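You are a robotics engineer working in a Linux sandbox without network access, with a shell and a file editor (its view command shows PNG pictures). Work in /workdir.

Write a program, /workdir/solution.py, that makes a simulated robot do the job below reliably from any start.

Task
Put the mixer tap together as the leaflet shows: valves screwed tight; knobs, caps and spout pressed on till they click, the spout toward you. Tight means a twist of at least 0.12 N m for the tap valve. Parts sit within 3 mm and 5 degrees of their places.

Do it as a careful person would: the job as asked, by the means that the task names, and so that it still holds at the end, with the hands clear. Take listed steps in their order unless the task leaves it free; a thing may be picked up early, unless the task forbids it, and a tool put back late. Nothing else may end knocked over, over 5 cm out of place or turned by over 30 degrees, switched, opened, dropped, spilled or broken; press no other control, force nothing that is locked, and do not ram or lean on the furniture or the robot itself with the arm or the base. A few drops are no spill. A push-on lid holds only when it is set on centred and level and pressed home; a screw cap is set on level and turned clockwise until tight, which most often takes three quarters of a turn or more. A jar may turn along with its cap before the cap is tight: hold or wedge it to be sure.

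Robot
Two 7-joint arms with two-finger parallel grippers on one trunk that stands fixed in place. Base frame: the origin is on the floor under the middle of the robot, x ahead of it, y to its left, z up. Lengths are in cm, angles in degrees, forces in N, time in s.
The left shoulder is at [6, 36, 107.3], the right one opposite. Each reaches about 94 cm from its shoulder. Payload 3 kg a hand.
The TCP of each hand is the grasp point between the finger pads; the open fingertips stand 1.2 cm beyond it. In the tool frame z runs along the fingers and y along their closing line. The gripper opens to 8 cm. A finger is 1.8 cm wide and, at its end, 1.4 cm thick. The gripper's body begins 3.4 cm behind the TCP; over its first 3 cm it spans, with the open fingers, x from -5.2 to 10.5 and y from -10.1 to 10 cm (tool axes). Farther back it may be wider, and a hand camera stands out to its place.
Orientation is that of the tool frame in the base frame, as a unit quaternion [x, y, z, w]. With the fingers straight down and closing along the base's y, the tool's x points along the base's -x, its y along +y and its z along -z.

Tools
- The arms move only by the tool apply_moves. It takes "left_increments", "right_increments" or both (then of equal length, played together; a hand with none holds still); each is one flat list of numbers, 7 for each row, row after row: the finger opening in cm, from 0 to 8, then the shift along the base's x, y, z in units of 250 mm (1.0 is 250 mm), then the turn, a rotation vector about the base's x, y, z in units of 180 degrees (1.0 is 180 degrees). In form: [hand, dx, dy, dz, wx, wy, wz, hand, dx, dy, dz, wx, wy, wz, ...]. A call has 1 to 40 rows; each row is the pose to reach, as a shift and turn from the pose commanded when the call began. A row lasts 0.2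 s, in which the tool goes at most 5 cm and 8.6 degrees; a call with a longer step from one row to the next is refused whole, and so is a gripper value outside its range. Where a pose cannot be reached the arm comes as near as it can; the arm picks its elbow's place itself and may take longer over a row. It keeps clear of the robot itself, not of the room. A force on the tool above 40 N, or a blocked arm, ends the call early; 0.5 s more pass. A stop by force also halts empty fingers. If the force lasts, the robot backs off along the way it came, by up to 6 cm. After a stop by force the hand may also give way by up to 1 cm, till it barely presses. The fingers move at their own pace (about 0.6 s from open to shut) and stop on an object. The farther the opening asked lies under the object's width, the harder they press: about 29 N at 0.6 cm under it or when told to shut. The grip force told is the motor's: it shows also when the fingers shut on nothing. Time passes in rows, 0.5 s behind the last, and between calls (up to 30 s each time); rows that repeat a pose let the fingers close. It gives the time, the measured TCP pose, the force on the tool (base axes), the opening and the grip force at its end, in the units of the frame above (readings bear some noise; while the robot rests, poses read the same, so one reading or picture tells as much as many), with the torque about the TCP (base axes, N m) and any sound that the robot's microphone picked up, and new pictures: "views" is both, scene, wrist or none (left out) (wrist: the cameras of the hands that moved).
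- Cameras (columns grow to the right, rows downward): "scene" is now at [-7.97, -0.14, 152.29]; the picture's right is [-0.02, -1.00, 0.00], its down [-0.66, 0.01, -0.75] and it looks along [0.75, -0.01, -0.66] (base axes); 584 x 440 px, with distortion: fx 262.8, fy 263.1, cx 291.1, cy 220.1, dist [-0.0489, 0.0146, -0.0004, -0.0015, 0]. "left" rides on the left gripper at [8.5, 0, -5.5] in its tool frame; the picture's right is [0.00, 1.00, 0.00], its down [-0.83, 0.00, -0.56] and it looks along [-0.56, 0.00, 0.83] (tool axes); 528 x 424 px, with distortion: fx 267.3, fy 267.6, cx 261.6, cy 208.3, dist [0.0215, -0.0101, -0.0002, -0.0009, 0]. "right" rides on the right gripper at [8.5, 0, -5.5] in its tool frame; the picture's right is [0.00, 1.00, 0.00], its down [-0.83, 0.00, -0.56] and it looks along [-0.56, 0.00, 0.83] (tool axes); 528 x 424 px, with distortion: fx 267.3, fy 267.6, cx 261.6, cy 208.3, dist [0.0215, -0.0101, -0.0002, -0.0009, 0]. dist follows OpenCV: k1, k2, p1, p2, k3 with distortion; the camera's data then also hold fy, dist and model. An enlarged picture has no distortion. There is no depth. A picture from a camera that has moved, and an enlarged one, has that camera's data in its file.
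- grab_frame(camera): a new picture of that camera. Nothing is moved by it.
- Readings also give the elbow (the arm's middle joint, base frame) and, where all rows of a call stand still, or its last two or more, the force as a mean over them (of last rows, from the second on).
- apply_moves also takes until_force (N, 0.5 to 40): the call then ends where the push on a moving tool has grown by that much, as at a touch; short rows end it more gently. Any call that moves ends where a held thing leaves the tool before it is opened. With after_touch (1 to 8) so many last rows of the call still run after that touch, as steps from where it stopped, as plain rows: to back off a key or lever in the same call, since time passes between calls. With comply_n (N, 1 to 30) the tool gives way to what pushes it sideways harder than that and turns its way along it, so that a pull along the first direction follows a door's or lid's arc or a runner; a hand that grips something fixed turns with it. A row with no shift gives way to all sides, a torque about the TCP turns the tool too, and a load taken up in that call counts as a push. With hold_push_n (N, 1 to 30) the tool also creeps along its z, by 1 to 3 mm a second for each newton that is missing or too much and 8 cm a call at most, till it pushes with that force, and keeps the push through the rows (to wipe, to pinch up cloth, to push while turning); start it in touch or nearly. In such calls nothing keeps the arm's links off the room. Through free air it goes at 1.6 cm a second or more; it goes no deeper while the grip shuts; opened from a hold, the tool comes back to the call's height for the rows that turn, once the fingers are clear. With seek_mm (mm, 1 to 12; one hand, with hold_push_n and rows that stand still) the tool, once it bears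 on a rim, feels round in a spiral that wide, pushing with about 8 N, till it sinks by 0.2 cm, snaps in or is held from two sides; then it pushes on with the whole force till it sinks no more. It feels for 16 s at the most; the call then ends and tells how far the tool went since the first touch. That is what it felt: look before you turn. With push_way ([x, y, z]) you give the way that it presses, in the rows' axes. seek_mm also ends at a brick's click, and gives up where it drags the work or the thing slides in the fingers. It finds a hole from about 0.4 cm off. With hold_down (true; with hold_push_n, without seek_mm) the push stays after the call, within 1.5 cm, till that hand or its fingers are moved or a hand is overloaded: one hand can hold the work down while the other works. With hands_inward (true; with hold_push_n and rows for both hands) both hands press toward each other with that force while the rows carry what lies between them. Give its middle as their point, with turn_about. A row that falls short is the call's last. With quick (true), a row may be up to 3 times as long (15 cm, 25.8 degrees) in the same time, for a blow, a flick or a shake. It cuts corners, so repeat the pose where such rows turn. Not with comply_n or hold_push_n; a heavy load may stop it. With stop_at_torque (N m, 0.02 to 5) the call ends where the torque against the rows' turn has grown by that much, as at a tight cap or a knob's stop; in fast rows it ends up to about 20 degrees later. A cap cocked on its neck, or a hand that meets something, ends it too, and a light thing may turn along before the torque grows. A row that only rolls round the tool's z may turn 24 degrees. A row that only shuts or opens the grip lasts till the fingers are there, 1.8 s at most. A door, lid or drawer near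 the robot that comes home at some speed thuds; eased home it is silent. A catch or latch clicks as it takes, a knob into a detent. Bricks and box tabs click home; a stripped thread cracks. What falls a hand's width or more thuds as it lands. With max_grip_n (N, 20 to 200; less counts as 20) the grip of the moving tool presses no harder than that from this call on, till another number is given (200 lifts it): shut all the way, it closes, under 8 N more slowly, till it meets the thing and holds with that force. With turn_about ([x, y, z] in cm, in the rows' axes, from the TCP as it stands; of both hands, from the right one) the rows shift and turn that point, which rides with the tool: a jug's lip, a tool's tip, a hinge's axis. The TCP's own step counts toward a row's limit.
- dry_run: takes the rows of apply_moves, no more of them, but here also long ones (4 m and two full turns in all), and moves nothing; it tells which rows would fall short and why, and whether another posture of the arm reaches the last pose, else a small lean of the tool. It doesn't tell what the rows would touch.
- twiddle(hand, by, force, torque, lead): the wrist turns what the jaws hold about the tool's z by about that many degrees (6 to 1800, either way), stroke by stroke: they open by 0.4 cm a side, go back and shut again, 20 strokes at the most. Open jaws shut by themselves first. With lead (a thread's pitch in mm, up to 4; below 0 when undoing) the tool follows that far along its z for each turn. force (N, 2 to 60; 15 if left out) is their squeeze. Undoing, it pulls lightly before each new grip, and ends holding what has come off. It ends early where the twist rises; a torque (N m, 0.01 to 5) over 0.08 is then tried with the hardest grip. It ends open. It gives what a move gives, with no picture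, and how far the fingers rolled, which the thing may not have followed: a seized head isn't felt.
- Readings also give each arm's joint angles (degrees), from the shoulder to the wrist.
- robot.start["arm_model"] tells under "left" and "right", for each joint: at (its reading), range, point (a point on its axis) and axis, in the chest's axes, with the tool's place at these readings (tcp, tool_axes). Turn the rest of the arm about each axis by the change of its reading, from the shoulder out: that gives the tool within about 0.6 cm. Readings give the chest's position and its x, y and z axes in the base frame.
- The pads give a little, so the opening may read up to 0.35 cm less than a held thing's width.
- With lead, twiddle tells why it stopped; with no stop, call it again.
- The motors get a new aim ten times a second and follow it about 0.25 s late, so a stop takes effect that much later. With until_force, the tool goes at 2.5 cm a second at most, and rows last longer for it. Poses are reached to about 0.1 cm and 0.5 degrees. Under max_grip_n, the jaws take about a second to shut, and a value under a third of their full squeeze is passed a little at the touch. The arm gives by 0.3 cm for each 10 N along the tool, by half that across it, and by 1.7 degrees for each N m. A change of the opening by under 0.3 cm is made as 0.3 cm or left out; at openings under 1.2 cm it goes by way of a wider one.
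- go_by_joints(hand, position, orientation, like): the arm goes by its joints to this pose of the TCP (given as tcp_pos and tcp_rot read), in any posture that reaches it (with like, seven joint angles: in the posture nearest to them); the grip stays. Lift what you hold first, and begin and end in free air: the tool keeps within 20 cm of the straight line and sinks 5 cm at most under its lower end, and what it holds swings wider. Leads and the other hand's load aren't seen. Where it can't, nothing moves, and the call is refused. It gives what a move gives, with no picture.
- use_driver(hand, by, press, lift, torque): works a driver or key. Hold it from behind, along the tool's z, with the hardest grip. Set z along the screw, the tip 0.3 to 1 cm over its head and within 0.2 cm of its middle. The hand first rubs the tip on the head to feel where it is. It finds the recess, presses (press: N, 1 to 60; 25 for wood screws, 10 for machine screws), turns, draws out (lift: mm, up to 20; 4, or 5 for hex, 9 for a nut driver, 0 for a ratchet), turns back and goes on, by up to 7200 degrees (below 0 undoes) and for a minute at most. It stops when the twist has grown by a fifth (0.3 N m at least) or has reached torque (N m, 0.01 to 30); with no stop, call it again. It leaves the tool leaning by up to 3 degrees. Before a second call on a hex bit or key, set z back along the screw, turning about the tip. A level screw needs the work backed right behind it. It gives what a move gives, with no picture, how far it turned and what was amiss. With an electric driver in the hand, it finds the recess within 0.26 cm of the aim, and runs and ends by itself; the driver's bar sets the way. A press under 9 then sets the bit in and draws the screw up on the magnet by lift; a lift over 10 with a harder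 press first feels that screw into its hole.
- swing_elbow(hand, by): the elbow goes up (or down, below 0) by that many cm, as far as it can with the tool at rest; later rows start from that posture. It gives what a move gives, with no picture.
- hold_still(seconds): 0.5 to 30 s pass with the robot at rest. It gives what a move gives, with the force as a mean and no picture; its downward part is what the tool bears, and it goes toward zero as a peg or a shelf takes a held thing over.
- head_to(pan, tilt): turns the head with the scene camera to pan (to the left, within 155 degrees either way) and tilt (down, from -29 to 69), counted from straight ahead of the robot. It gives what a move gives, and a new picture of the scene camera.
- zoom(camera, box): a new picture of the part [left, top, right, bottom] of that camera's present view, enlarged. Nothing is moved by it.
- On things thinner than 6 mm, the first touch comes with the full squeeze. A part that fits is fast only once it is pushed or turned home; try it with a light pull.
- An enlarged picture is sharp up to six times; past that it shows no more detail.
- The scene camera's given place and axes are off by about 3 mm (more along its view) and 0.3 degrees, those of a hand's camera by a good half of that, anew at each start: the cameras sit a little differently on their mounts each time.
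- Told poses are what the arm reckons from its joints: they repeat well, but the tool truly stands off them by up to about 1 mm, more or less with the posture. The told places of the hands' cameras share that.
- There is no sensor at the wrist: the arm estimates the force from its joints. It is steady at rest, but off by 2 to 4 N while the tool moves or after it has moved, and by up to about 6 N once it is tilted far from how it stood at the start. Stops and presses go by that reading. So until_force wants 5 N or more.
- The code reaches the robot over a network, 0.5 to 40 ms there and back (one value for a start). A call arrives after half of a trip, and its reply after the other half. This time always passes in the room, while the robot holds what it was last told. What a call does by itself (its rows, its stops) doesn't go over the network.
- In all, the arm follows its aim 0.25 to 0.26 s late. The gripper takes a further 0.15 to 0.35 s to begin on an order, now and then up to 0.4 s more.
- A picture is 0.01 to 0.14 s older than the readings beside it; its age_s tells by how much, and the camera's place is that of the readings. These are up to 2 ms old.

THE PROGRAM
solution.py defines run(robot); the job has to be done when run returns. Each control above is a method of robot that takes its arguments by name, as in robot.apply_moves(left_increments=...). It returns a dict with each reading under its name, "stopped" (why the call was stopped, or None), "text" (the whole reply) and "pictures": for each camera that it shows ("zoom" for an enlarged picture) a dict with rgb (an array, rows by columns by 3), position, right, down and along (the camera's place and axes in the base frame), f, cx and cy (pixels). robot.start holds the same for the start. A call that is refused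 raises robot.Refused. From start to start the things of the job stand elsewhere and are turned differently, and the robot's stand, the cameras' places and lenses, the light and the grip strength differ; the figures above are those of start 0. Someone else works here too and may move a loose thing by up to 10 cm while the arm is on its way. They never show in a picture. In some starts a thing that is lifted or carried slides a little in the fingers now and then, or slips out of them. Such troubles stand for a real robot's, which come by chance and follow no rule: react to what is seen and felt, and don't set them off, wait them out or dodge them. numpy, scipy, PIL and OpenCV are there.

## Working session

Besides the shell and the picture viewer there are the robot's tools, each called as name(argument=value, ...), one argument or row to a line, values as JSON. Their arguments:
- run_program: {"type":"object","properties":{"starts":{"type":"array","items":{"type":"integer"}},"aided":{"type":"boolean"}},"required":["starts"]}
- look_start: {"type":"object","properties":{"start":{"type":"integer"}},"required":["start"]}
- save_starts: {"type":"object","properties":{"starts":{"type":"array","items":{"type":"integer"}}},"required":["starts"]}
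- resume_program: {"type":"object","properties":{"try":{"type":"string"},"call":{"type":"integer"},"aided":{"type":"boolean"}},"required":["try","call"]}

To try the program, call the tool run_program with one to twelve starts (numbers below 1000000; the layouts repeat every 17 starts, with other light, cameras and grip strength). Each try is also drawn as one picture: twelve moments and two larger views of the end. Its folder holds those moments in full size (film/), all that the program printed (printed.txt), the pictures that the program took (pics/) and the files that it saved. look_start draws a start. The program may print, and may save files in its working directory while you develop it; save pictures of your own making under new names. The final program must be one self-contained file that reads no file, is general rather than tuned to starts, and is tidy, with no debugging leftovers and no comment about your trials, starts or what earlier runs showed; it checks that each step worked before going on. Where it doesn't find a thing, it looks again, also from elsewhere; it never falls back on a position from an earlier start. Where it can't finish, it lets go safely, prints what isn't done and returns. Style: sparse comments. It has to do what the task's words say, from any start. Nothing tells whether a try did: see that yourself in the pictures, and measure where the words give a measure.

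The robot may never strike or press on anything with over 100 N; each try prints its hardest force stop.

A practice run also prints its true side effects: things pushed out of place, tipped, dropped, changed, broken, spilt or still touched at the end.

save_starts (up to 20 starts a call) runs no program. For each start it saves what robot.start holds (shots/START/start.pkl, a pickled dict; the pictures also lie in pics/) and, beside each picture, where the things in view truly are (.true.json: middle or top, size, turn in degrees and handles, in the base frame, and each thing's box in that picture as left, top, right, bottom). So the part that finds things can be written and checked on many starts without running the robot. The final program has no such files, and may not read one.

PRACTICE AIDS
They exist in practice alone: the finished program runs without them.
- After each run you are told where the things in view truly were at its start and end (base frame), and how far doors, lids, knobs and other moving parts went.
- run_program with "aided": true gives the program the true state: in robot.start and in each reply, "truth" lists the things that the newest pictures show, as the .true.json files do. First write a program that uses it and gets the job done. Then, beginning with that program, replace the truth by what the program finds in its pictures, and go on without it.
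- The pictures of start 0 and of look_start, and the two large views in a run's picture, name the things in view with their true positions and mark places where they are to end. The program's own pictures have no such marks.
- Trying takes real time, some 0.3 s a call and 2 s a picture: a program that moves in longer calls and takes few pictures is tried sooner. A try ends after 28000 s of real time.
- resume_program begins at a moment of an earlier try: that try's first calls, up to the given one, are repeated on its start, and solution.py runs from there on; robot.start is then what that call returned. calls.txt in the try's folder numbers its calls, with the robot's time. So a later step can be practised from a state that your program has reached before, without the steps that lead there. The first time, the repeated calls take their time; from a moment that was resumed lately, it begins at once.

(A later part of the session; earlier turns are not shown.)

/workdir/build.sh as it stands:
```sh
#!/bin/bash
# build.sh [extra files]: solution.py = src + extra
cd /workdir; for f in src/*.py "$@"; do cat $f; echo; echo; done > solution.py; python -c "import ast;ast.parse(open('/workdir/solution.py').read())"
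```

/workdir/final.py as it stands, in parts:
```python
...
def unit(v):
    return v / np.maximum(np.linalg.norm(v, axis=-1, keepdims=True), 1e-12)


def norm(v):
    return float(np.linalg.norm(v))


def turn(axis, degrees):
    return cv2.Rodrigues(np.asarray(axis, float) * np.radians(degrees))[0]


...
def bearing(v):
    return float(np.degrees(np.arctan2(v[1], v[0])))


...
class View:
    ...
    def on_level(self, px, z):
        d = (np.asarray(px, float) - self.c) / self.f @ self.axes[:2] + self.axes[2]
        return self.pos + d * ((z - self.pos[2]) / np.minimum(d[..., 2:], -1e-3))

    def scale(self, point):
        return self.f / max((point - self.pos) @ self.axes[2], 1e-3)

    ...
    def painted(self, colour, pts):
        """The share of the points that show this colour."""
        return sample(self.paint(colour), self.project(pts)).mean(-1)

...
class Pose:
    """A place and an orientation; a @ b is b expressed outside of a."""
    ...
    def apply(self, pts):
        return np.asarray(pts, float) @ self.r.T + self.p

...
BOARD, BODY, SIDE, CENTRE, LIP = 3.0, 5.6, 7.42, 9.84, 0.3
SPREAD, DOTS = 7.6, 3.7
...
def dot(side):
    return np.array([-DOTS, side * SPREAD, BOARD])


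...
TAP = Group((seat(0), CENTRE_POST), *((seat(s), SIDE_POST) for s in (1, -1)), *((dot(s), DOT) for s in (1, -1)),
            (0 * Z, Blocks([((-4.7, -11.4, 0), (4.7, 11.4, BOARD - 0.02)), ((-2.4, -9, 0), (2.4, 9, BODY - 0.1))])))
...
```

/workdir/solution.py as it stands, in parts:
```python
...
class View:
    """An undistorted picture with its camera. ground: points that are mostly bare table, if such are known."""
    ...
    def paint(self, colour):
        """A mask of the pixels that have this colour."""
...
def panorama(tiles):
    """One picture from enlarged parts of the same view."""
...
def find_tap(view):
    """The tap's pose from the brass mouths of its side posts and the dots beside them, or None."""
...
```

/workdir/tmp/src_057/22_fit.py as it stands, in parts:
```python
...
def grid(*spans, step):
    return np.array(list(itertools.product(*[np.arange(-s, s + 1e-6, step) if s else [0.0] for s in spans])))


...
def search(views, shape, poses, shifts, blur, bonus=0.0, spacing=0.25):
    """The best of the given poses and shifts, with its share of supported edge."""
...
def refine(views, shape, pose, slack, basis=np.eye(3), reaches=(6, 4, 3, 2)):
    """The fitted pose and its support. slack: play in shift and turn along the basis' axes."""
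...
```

```bash
cd /workdir && cat src/27_find.py && sed -n 1,157p src/10_view.py && ls runs/059_start6/pics | sort -n | tr '\n' ' '; cat runs/059_start6/notes.txt
```

```text
# ---------------------------------------------------------------- finding things

def circle(radius, count=12):
    return radius * np.array([heading(a) for a in np.arange(count) * 360 / count])


def find_tap(view):
    """The tap's pose from the brass mouths of its side posts and the dots beside them, or None."""
    mask = cv2.morphologyEx(view.paint("brass").astype(np.uint8), cv2.MORPH_CLOSE, np.ones((7, 7), np.uint8))
    _, _, stats, _ = cv2.connectedComponentsWithStats(mask)
    stats = stats[1:][np.argsort(-stats[1:, 4])[:20]]
    mouths = view.on_level(stats[:, :2] + stats[:, 2:4] / 2, view.pos[2] - 1) - view.pos
    best = 0.3, None
    for (left, wide), (right, _) in itertools.permutations(zip(mouths, stats[:, 2]), 2):
        drop = 2 * SPREAD / max(norm(left - right), 1e-6)
        pose = Pose(view.pos + drop * (left + right) / 2 - (SIDE + LIP) * Z, turn(Z, bearing(left - right) - 90))
        if not 45 < pose.p[2] < 105 or not 1.2 < wide / view.scale(view.pos + drop * left) < 3.2:
            continue
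        marks = [view.painted(colour, pose.apply(dot(side) + grid(1, 1, 0, step=0.25)))
                 for colour, side in (("red", 1), ("blue", -1))]
        if max(marks) > 0.08:
            sight = unit(pose.p - view.pos)
            poses = [pose @ Pose(0 * Z, turn(Z, a)) + d * sight for a in (-1.5, 0, 1.5) for d in (-2, 0, 2)]
            _, pose = search([view], TAP, poses, grid(0.5, 0.5, 0, step=0.1), 0.1)
            best = best_fit([best, refine([view], TAP, pose, [3, 3, 3, 0, 0, 3], reaches=(4, 3, 2))])
    return best[1]


def colour_fit(view, colour, pts, shifts=np.zeros((1, 3))):
    """For each shift, a bonus for the colour being on the points and not around them."""
    inside = view.painted(colour, shifts[:, None] + pts[:45])
    if colour in ("grey", "white"):
        return 0.1 * (inside - 0.7)
    middle = pts.mean(0)
    across = frame(view.pos - middle)[:, :2]
    cells = grid(3.2, 3.2, step=0.4)
    gap = np.linalg.norm(cells[:, None] - (pts - middle) @ across, axis=2).min(1)
    halo = middle + cells[(gap > 0.45) & (gap < 1.3)] @ across.T
    return 0.6 * (inside - 0.7) - 1.5 * view.painted(colour, shifts[:, None] + halo)


def scan(view, shape, colour, patch, rests, spots):
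    """Fitted (merit, pose) of a shape that rests over one of the spots, the best first."""
    least = 0.3 if colour in ("grey", "white") else 0.45
    spots = spots[view.inside(view.project(spots), 5)]
    spots = spots[view.painted(colour, spots[:, None] + np.vstack([r.apply(patch[:12]) for r in rests[::4]])) > 0.15]
    spots = spots[view.painted("wood", spots[:, None] + circle(shape.radius + 1)) > 0.3]
    spots = spots[~view.blocked(spots + rests[0].apply(patch.mean(0)))]
    found = []
    for rest in rests:
        near = spots[view.painted(colour, spots[:, None] + rest.apply(patch[:45])) > least]
        blocks = np.unique(near[:, :2] // 3, axis=0, return_inverse=True)[1].ravel()
        for block in set(blocks):
            here = near[blocks == block]
            pose = rest + here.mean(0)
            shifts = (here[:, None] - here.mean(0) + grid(0.13, 0.13, 0, step=0.13)).reshape(-1, 3)
            bonus = colour_fit(view, colour, pose.apply(patch), shifts)
            found.append(search([view], shape, [pose], shifts, 0.09, bonus))
    fitted = []
    for merit, pose in sorted(found, key=lambda f: -f[0]):
        if merit > 0.17 and len(fitted) < 6 and all(norm(pose.p - p.p) > 2.5 for _, p in fitted):
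            if shown_share(view, shape, pose) > 0.5:
                support, pose = settle([view], shape, pose, 0.2, (3, 2, 2))
                merit = support * shown_share(view, shape, pose) + colour_fit(view, colour, pose.apply(patch))[0]
                fitted.append((merit, pose))
    return sorted(fitted, key=lambda f: -f[0])


def shown_share(view, shape, pose):
    """One if the view shows most of the shape's edges, less if it doesn't."""
    whole = len(shape.edges(pose.local(view.pos), 0.4)[0])
    return min(1.0, len(outline(view, shape, pose, 0.4)[0]) / (0.8 * whole + 1e-9))


def settle(views, shape, pose, span, reaches=(6, 4, 3, 2), lift=0.05):
    """Fits a shape that rests on something level and lies within span of the pose."""
    rolls = range(0, 60, 12) if isinstance(shape, Nut) else (0,)
    turns = (0,) if angle(pose.axis, Z) % 177 < 3 and not isinstance(shape, SwanNeck) else (-6, 0, 6)
    poses = [about(pose, pose.apply(shape.middle), turn(Z, a) @ turn(pose.axis, roll)) for a in turns for roll in rolls]
    step = max(0.04, span / 22)
    _, pose = search(views, shape, poses, grid(span, span, 0, step=step), step)
    return refine(views, shape, pose, [1, 1, lift, 0, 0, 8], reaches=reaches)


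def turned(rest, step=12):
    """A resting pose in all the headings that look different."""
    return [Pose(0 * Z, turn(Z, a)) @ rest for a in (range(0, 360, step) if abs(rest.axis[2]) < 0.99 else (0,))]


def fit_standing_spout(views, foot, span):
    poses = [Pose(foot, turn(Z, a) @ turn(Y, 2)) for a in range(0, 360, 5)]
    _, pose = search(views, SPOUT.shape, poses, grid(span, span, 0, step=0.1), 0.15)
    return refine(views, SPOUT.shape, pose, [0.2, 0.2, 0.05, 2, 2, 8])


def find_racked_spout(view, spots):
    stands = scan(view, SPOUT_STAND, "grey", circle(1.2, 12) + 4.7 * Z, [Pose(0 * Z)], spots)[:3]
    return [fit_standing_spout([view], stand.p + SOCKET_FLOOR * Z, 0.1) for _, stand in stands]


def brass_share(view, point):
    """For each pixel, how much of a spigot-sized patch around it is brass."""
    return cv2.GaussianBlur(view.paint("brass"), (0, 0), 0.5 * view.scale(point))


def find_spigots(view, spots):
    """Rough poses of a fallen spout, with their middles where a brass end shows."""
    shares, found = sample(brass_share(view, spots.mean(0)), view.project(spots + 1.5 * Z)), []
    while len(found) < 4 and shares.max(initial=0) > 0.25:
        spot = spots[shares.argmax()]
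        found.append((0.2 + shares.max() / 5, SPOUT.rests[0] + spot))
        shares[np.linalg.norm(spots - spot, axis=1) < 4] = 0
    return found


def find_parts(view, kind, levels, fallen=False):
    """Where the picture shows a kind of part, as (merit, pose). levels: spots on the table, then on higher tops."""
    if kind is SPOUT:
        return find_racked_spout(view, levels[0]) + (find_spigots(view, levels[0]) if fallen else [])
    tries = list(itertools.product(kind.rests, levels)) if fallen else []
    if kind.shape is O_RING:
        tries.append((Pose(RIDGE * Z), levels[0]))
    elif not fallen:
        tries.append((kind.usual_rest, levels[0]))
    found = [fit for rest, spots in tries
             for fit in scan(view, kind.shape, kind.colour, kind.patch(rest), turned(rest), spots)]
    return sorted(found, key=lambda f: -f[0])


def locate_fallen_spout(views, near, table):
    """The support and pose of a spout whose brass end is near a point: first that end, then its leg, then its arch."""
    cells = grid(7, 7, 5.5, step=0.3) + [*near[:2], table + 6.4]
    votes = sum(sample(brass_share(view, near), view.project(cells)) for view in views)
    votes -= (cells[:, 2] - table) / 100
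    end, fits = cells[votes.argmax()], [(0.0, Pose(near))]
    axes = [a for a in spread(unit(grid(5.5, 5.5, 5.5, step=1)), 500) if 0.3 < (end + 9 * a)[2] - table < 11]
    legs = [search(views, SPOUT_LEG, [Pose(end - a, frame(a))], grid(0.4, 0.4, 0.4, step=0.2), 0.2, spacing=0.5)
            for a in axes]
    for _, leg in sorted(legs, key=lambda leg: -leg[0])[:5]:
        _, leg = refine(views, SPOUT_LEG, leg, [1, 1, 1, 10, 10, 10], reaches=(12, 8, 6, 4, 3))
        poses = [leg @ Pose(0 * Z, turn(Z, a)) for a in range(0, 360, 6)]
        poses = [pose for pose in poses if pose.apply(SPOUT.shape.spine[0])[:, 2].min() > table - 0.5]
        if poses:
            _, pose = search(views, SPOUT.shape, poses, np.zeros((1, 3)), 0.25, spacing=0.5)
            fits.append(refine(views, SPOUT.shape, pose, [1, 1, 1, 10, 10, 10], reaches=(12, 8, 6, 4, 3, 2)))
    support, pose = best_fit(fits)
    return support * min(1.3, 2 * votes.max()), pose


def locate(views, kind, rough, levels):
    """The support and pose of a part near a rough pose, whether it stands, lies or leans."""
    shape, middle = kind.shape, rough.apply(kind.middle)
    if kind is SPOUT and upright(rough):
        return fit_standing_spout(views, rough.p, 0.8)
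    if kind is SPOUT:
        return locate_fallen_spout(views, middle, levels[0][0, 2])

    def judged(support, pose, trust=1.0):
        tint = np.mean([view.painted(kind.colour, pose.apply(kind.patch(pose))) for view in views])
        return trust * support * np.mean([shown_share(v, shape, pose) for v in views]) * min(1, tint / 0.4), pose

    near = [spots[np.linalg.norm((spots - middle)[:, :2], axis=1) < 2.2] for spots in levels]
    poses = [rough] + [pose for view in views for _, pose in find_parts(view, kind, near, True)[:4]]
    fits = [judged(*settle(views, shape, pose, 0.6)) for pose in poses]
    support, rough = best_fit(fits)
    if support < 0.5:
        middle, shifts = rough.apply(kind.middle), grid(1.2, 1.2, 0.8, step=0.2) + 0.5 * Z
        axes = spread(unit(grid(3.5, 3.5, 3.5, step=1)), 130)
        poses = [Pose(middle - rot @ kind.middle, rot) for rot in map(frame, axes)]
        coarse = sorted((search(views, shape, [p], shifts, 0.15, spacing=0.5) for p in poses), key=lambda f: -f[0])
        fits += [judged(*refine(views, shape, pose, [1, 1, 1, 15, 15, 15], reaches=(16, 12, 8, 6, 4, 3, 2)), 0.85)
                 for _, pose in coarse[:8]]
    support, pose = best_fit(fits)
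    if kind.two_ended and pose.axis[2] < -0.5:
        pose = pose @ Pose(shape.top * Z, turn(Y, 180))
    return support, pose
# ---------------------------------------------------------------- pictures

# Colours as the shift of log(red / green) and log(blue / green) from the table's wood.
PAINTS = {"wood": (0, 0), "grey": (-0.19, 0.26), "red": (0.6, 0.16), "blue": (-0.42, 0.72),
          "green": (-0.52, -0.14), "brass": (0.03, -0.3)}


class View:
    """An undistorted picture with its camera. ground: points that are mostly bare table, if such are known."""

    def __init__(self, pic):
        self.rgb = np.asarray(pic["rgb"], np.float32)
        self.pos = np.array(pic["position"], float)
        self.axes = np.array([pic["right"], pic["down"], pic["along"]], float)
        self.f = float(pic["f"])
        self.c = np.array([pic["cx"], pic["cy"]], float) - 0.5
        self.size = np.array(self.rgb.shape[1::-1])
        self.screens, self.cache = [], {}
        self.ground = None

    def blocked(self, pts):
        """Which points lie behind one of the screens: (pose, shape) of things in the way."""
        hidden = np.zeros(len(pts), bool)
        for pose, shape in self.screens:
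            hidden |= shape.hides(pose.local(pts), pose.local(self.pos))
        return hidden

    def project(self, pts):
        v = (pts - self.pos) @ self.axes.T
        return self.f * v[..., :2] / np.maximum(v[..., 2:], 1e-3) + self.c

    def on_level(self, px, z):
        d = (np.asarray(px, float) - self.c) / self.f @ self.axes[:2] + self.axes[2]
        return self.pos + d * ((z - self.pos[2]) / np.minimum(d[..., 2:], -1e-3))

    def scale(self, point):
        return self.f / max((point - self.pos) @ self.axes[2], 1e-3)

    def inside(self, px, margin=2):
        return np.all((px > margin) & (px < self.size - 1 - margin), axis=-1)

    def log(self, blur):
        key = ("log", blur)
        if key not in self.cache:
            self.cache[key] = np.log(cv2.GaussianBlur(self.rgb, (0, 0), blur) + 14)
        return self.cache[key]

    def field(self, blur):
        """Edge direction as a doubled angle, with a strength that saturates at one."""
        key = ("field", blur)
        if key not in self.cache:
            img = self.log(blur)
            mean = img.mean(2, keepdims=True)
            img = mean + 2 * (img - mean)
            gx = cv2.Sobel(img, cv2.CV_32F, 1, 0, scale=blur / 8)
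            gy = cv2.Sobel(img, cv2.CV_32F, 0, 1, scale=blur / 8)
            xx, yy, xy = (gx * gx).sum(2), (gy * gy).sum(2), (gx * gy).sum(2)
            total = xx + yy + 1e-9
            ridge = np.sqrt(total)
            peak = cv2.dilate(ridge, np.ones((2 * int(round(1.5 * blur)) + 1,) * 2, np.uint8))
            gain = (ridge / peak) ** 2 / (total + 0.04 ** 2)
            self.cache[key] = np.dstack([(xx - yy) * gain, 2 * xy * gain])
        return self.cache[key]

    def paint(self, colour):
        """A mask of the pixels that have this colour."""
        if colour not in self.cache:
            img = self.log(1.0)
            tint, light = img[..., ::2] - img[..., 1:2], img.mean(2)
            woody = (np.abs(tint - [0.22, -0.31]) < [0.15, 0.17]).all(2)
            known = woody.mean() > 0.1
            if self.ground is not None:
                px = self.project(self.ground)
                woody, known = tuple(px[self.inside(px)].astype(int).T[::-1]), True
            tint -= np.median(tint[woody], axis=0) if known else np.float32([0.22, -0.29])
            light = light - (np.median(light[woody]) if known else 4.8)
            nearest = np.argmin([((tint - np.float32(p)) ** 2).sum(2) for p in PAINTS.values()], axis=0)
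            nearest[self.rgb.max(2) == 0] = len(PAINTS)
            masks = {name: nearest == i for i, name in enumerate(PAINTS)}
            around = cv2.morphologyEx(light, cv2.MORPH_CLOSE, np.ones((41, 41), np.uint8))
            masks["black"] = (nearest <= 1) & (light < around - 0.35) & (light < -0.25)
            masks["white"] = masks["grey"] & ~masks["black"]
            self.cache.update({name: mask.astype(np.float32) for name, mask in masks.items()})
        return self.cache[colour]

    def painted(self, colour, pts):
        """The share of the points that show this colour."""
        return sample(self.paint(colour), self.project(pts)).mean(-1)

    def normals(self, pts, tangents):
        d = self.project(pts + 0.01 * tangents) - self.project(pts)
        return unit(np.stack([-d[..., 1], d[..., 0]], -1))

    def support(self, pts, tangents, blur, shifts=np.zeros((1, 3))):
        """How well the picture shows an edge at each model point, from -1 to 1, for each shift."""
        n = self.normals(pts, tangents)
        e = sample(self.field(max(1, round(2 * blur) / 2)), self.project(pts + shifts[:, None]))
        return e[..., 0] * (n[..., 0] ** 2 - n[..., 1] ** 2) + e[..., 1] * 2 * n[..., 0] * n[..., 1]

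    def snap(self, pts, tangents, reach):
        """The nearest strong edge across each model point: pixel, normal, weight."""
        px, n = self.project(pts), self.normals(pts, tangents)
        t = np.arange(-reach - 1, reach + 1.01, 0.5)
        along = np.stack([-n[:, 1], n[:, 0]], -1)
        line = px[:, None] + t[:, None] * n[:, None]
        img = self.cache.setdefault("root", np.sqrt(cv2.GaussianBlur(self.rgb, (0, 0), 0.8) + 14))
        prof = sum(sample(img, line + k * along[:, None]) for k in (-1.5, 0, 1.5)) / 3
        g = np.linalg.norm(prof[:, 2:] - prof[:, :-2], axis=2)
        t = t[1:-1]
        peak = (g[:, 1:-1] >= g[:, 2:]) & (g[:, 1:-1] > g[:, :-2])
        k = np.argmax(g[:, 1:-1] * peak * np.exp(-(t[1:-1] / reach) ** 2), axis=1) + 1
        i = np.arange(len(px))
        a, b, c = g[i, k - 1], g[i, k], g[i, k + 1]
        offset = t[k] + 0.25 * np.clip((a - c) / np.minimum(a - 2 * b + c, -1e-9), -1, 1)
        weight = b ** 2 / (b ** 2 + 0.3 ** 2) * peak[i, k - 1] * self.inside(px, reach + 2)
        return px + offset[:, None] * n, n, weight


def panorama(tiles):
    """One picture from enlarged parts of the same view."""
    f = max(t["f"] for t in tiles)
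    corners = np.array([(np.array([[0, 0], t["rgb"].shape[1::-1]]) - [t["cx"], t["cy"]]) * f / t["f"] for t in tiles])
    origin = np.floor(corners[:, 0].min(0))
    size = tuple(int(c) for c in corners[:, 1].max(0) - origin)
    rgb = np.zeros(size[::-1] + (3,), np.uint8)
    for tile, corner in zip(tiles, corners):
        k = f / tile["f"]
        warp = np.column_stack([k * np.eye(2), corner[0] - origin + (k - 1) / 2])
        cv2.warpAffine(np.ascontiguousarray(tile["rgb"], np.uint8), warp, size, rgb, borderMode=cv2.BORDER_TRANSPARENT)
    return View(dict(tiles[0], rgb=rgb, f=f, cx=-origin[0], cy=-origin[1]))


def sample(img, px):
    flat = np.asarray(px, np.float32).reshape(-1, 2)
    count = len(flat)
    flat = np.concatenate([flat, np.zeros((1000 - count % 1000, 2), np.float32)]).reshape(-1, 1000, 2)
    out = cv2.remap(img, flat, None, cv2.INTER_LINEAR, borderMode=cv2.BORDER_CONSTANT)
    return out.reshape((-1,) + img.shape[2:])[:count].reshape(px.shape[:-1] + img.shape[2:])


def polish(items, x, slack, reach):
    """One robust least-squares step toward the edges. items: (view, x -> points and tangents)."""
    found = [view.snap(*model(x), reach) for view, model in items]
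    weight = np.concatenate([f[2] for f in found])
    stiffness = np.maximum(np.asarray(slack, float), 1e-4) ** -2

    def misses(y):
        return np.concatenate([((view.project(model(y)[0]) - px) * n).sum(1)
                               for (view, model), (px, n, _) in zip(items, found)])

    r = misses(x)
    jac = np.stack([(misses(x + 1e-3 * e) - r) / 1e-3 for e in np.eye(len(x))], 1)
    step = np.zeros(len(x))
    for _ in range(5):
        w = 0.1 * weight / (1 + ((r + jac @ step) / (0.35 * reach)) ** 2)
        step = -np.linalg.solve(jac.T @ (jac * w[:, None]) + np.diag(stiffness), jac.T @ (w * r) + x * stiffness)
    return x + step
000_left.json 000_left.png 000_right.json 000_right.png 000_scene.json 000_scene.png 003_zoom.json 003_zoom.png 004_zoom.json 004_zoom.png 008_zoom.json 008_zoom.png 011_zoom.json 011_zoom.png 012_zoom.json 012_zoom.png 016_zoom.json 016_zoom.png 021_scene.json 021_scene.png 022_zoom.json 022_zoom.png 023_zoom.json 023_zoom.png 024_zoom.json 024_zoom.png 025_zoom.json 025_zoom.png 026_scene.json 026_scene.png 027_zoom.json 027_zoom.png 028_zoom.json 028_zoom.png 029_zoom.json 029_zoom.png 030_zoom.json 030_zoom.png 031_scene.json 031_scene.png 032_zoom.json 032_zoom.png 033_zoom.json 033_zoom.png 034_zoom.json 034_zoom.png 035_zoom.json 035_zoom.png 036_scene.json 036_scene.png 037_zoom.json 037_zoom.png 038_zoom.json 038_zoom.png 039_zoom.json 039_zoom.png 040_zoom.json 040_zoom.png 041_scene.json 041_scene.png 042_zoom.json 042_zoom.png 043_zoom.json 043_zoom.png 044_zoom.json 044_zoom.png 045_zoom.json 045_zoom.png 1 mount left [ 0.312 -0.188 -0.273  0.017 -0.     0.009]
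2 mount right [-0.158 -0.02   0.413 -0.075 -0.     0.004]
```

```bash
cd /workdir && ./build.sh && cat > t37.py <<'E'
from solution import *
import json,glob,sys,os
def pic(run,n,name):
    f=f'{run}/pics/{n:03d}_{name}'; d=json.load(open(f+'.json')); d['rgb']=cv2.imread(f+'.png')[...,::-1]; return d
def first_view(run,k=0):
    ns=sorted(int(os.path.basename(f).split('_')[0]) for f in glob.glob(run+'/pics/*_scene.png'))[1:]
    n=ns[k]; plain=View(pic(run,n,'scene')); cell=plain.size/6; tiles=[]
    for i,key in enumerate(itertools.product((2,3),(2,3))):
        tile=pic(run,n+1+i,'zoom'); box=np.clip([key*cell-2,key*cell+cell+2],0,plain.size).ravel(); l,t,r,b=box.astype(int)
        e=tile['rgb'].mean()/plain.rgb[t:b,l:r].mean(); tiles.append(dict(tile,rgb=np.minimum(tile['rgb']/e,255).astype(np.uint8)))
    return panorama(tiles)
if __name__=='__main__':
    run='runs/059_start6'; print(json.load(open(run+'/pics/022_zoom.json')))
    ims=[]
    for k in (0,3):
        v=first_view(run,k); print(k,find_tap(v))
        m=v.rgb.astype(np.uint8).copy(); o=m//3
        for c,col in (('brass',(255,255,0)),('red',(255,0,0)),('blue',(0,0,255))): o[v.paint(c)>0]=col
        ims.append(np.hstack([m,o]))
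    w=min(i.shape[1] for i in ims); im=np.vstack([i[:,:w] for i in ims]); cv2.imwrite('tmp/a.png',cv2.resize(im,None,fx=.7,fy=.7,interpolation=cv2.INTER_AREA)[...,::-1])
E
python t37.py
```

```text
{'position': [-8.53, 0.0, 151.28], 'right': [0.0003, -1.0, 0.0], 'down': [-0.7432, -0.0002, -0.669], 'along': [0.669, 0.0002, -0.7432], 'f': 1492.7, 'cx': 565.1, 'cy': 431.6, 'age_s': 0.028}
0 None
3 None
```

View /workdir/tmp/a.png

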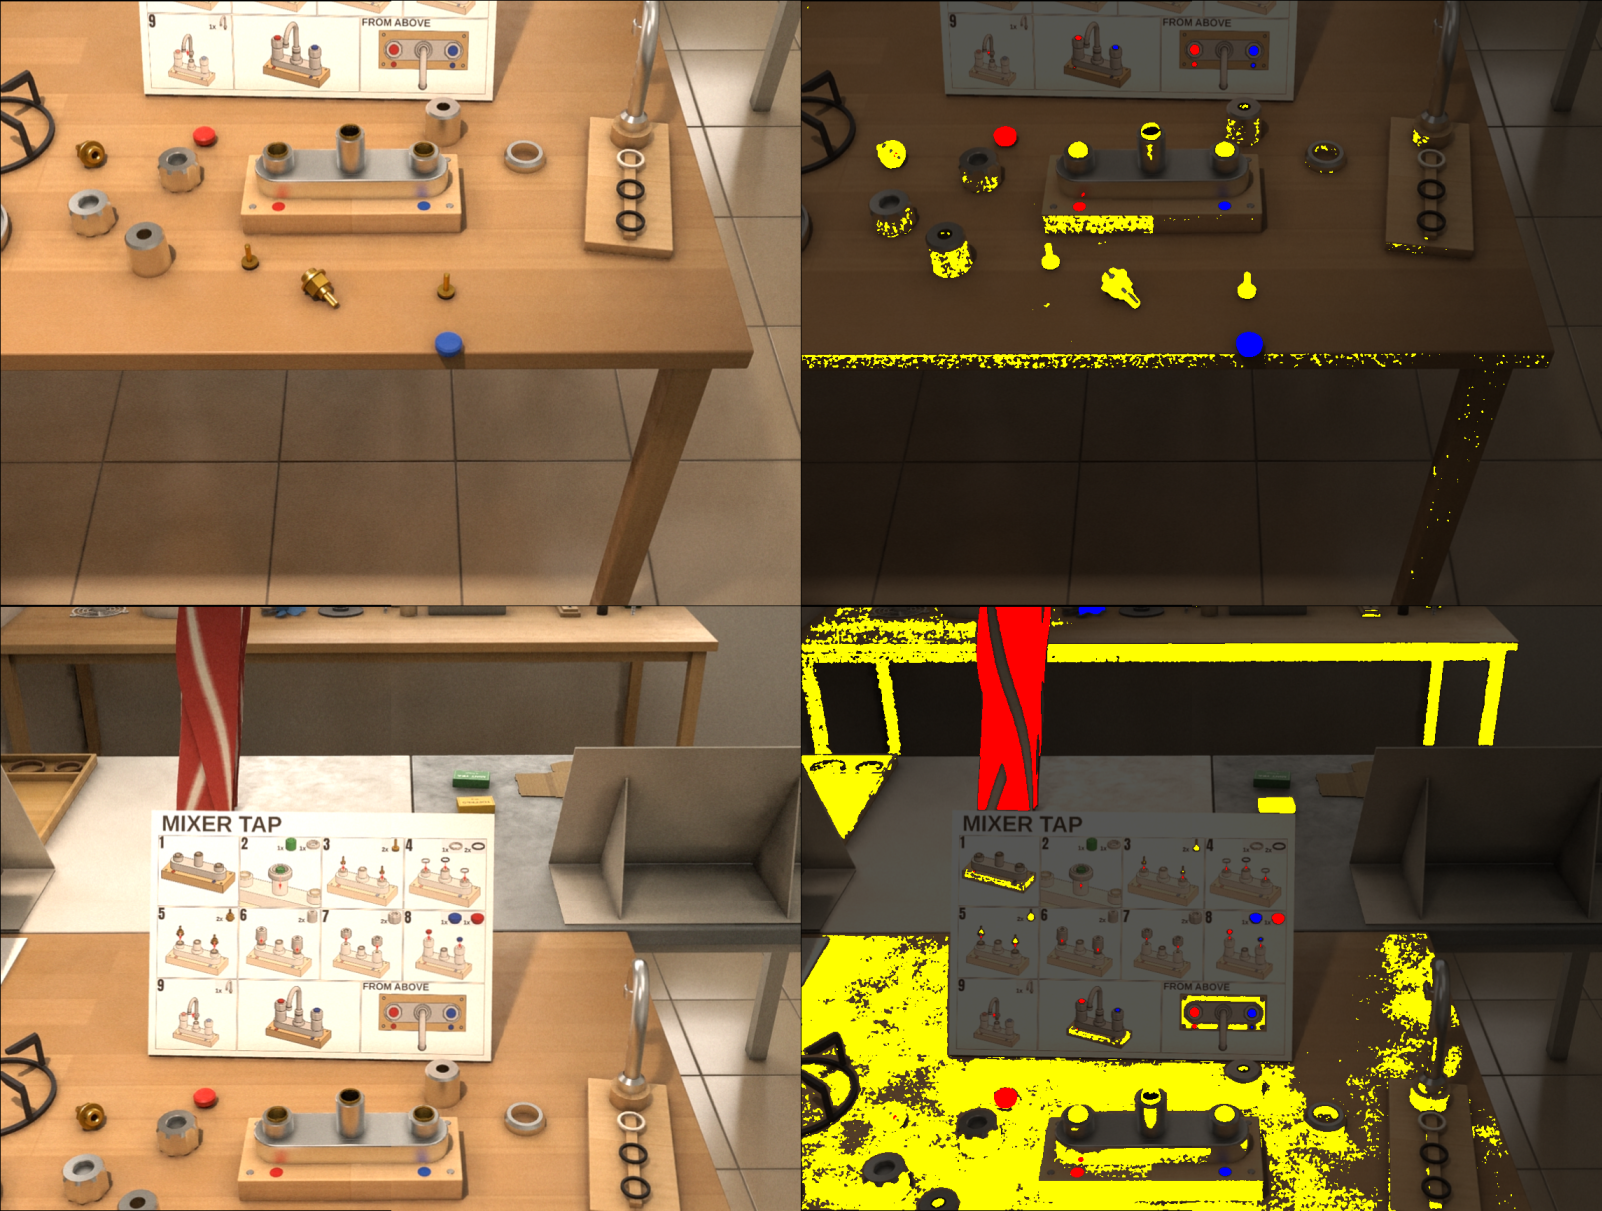

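```bash
cd /workdir && cat > t38.py <<'E'
from t37 import *
view=first_view('runs/059_start6',0)
mask = cv2.morphologyEx(view.paint("brass").astype(np.uint8), cv2.MORPH_CLOSE, np.ones((7, 7), np.uint8))
_, _, stats, _ = cv2.connectedComponentsWithStats(mask)
stats = stats[1:][np.argsort(-stats[1:, 4])[:20]]
print(stats)
mouths = view.on_level(stats[:, :2] + stats[:, 2:4] / 2, view.pos[2] - 1) - view.pos
for (left, wide), (right, _) in itertools.permutations(zip(mouths, stats[:, 2]), 2):
    drop = 2 * SPREAD / max(norm(left - right), 1e-6)
    pose = Pose(view.pos + drop * (left + right) / 2 - (SIDE + LIP) * Z, turn(Z, bearing(left - right) - 90))
    if not 45 < pose.p[2] < 105 or not 1.2 < wide / view.scale(view.pos + drop * left) < 3.2: continue
    marks = [view.painted(colour, pose.apply(dot(side) + grid(1, 1, 0, step=0.25))) for colour, side in (("red", 1), ("blue", -1))]
    if max(marks)>0:
        sight = unit(pose.p - view.pos)
        poses = [pose @ Pose(0 * Z, turn(Z, a)) + d * sight for a in (-1.5, 0, 1.5) for d in (-2, 0, 2)]
        s, p = search([view], TAP, poses, grid(0.5, 0.5, 0, step=0.1), 0.1)
        r=refine([view], TAP, p, [3, 3, 3, 0, 0, 3], reaches=(4, 3, 2))
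        print(pose.p,marks,s,p.p,r[0],r[1].p)
E
python t38.py; cat src/22_fit.py; ls -d runs/05[0-9]_* runs/04[5-9]_* | wc -l
```

```text
[[   0  505  592   22 8466]
 [ 345  307  159   27 3610]
 [ 183  344   63   53 1978]
 [ 429  382   56   59 1833]
 [ 108  200   42   41 1303]
 [ 592  170   43   54  997]
 [ 108  297   51   42  857]
 [ 624  388   27   39  654]
 [ 344  347   26   38  634]
 [ 764  505   94   19  548]
 [ 486  175   28   54  524]
 [ 382  202   28   24  519]
 [ 251  252   30   23  419]
 [ 728  505   32   18  268]
 [ 874  185   24   24  255]
 [ 662  505   27   11  146]
 [ 647  169    8   36  140]
 [ 699  505   27   20  128]
 [ 734  208   30    9   96]
 [ 598  506   22    6   82]]
[45.972  3.713 86.642] [np.float32(0.0), np.float32(0.05787037)] 0.055139922972686856 [46.272  3.513 86.642] 0.055671857286805404 [45.993  3.458 86.954]
[72.716  4.207 76.92 ] [np.float32(0.23877557), np.float32(0.06481481)] 0.165527776476169 [73.691  4.683 75.571] 0.22902237454677096 [74.601  4.698 74.805]
def outline(view, shape, pose, spacing):
    """The shape's edge points that the view can show, in the shape's axes."""
    pts, tangents = shape.edges(pose.local(view.pos), spacing)
    world = pose.apply(pts)
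    shown = view.inside(view.project(world)) & ~view.blocked(world)
    return pts[shown], tangents[shown]


def grid(*spans, step):
    return np.array(list(itertools.product(*[np.arange(-s, s + 1e-6, step) if s else [0.0] for s in spans])))


def best_fit(fits):
    return max(fits, key=lambda fit: fit[0])


def search(views, shape, poses, shifts, blur, bonus=0.0, spacing=0.25):
    """The best of the given poses and shifts, with its share of supported edge."""
    best = -1.0, poses[0]
    for pose in poses:
        total, count = np.zeros(len(shifts)), 0
        for view in views:
            pts, tangents = outline(view, shape, pose, spacing)
            if len(pts):
                total += view.support(pose.apply(pts), tangents @ pose.r.T, blur * view.scale(pose.p), shifts).sum(1)
                count += len(pts)
        total = total / max(count, 1) + bonus
        k = np.argmax(total)
        if count > 8 and total[k] > best[0]:
            best = total[k], pose + shifts[k]
    return best


def refine(views, shape, pose, slack, basis=np.eye(3), reaches=(6, 4, 3, 2)):
    """The fitted pose and its support. slack: play in shift and turn along the basis' axes."""
    def moved(x):
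        return Pose(pose.p + basis @ x[:3], from_rotvec(basis @ x[3:]) @ pose.r)

    def model(pts, tangents):
        return lambda x: (moved(x).apply(pts), tangents @ moved(x).r.T)

    x = np.zeros(6)
    for reach in reaches:
        shown = [(view, outline(view, shape, moved(x), 0.1)) for view in views]
        items = [(view, model(*edges)) for view, edges in shown if len(edges[0]) > 8]
        if not items:
            return 0.0, pose
        x = polish(items, x, slack, reach)
    return float(np.concatenate([view.support(*m(x), 1.5)[0] for view, m in items]).mean()), moved(x)
75
```

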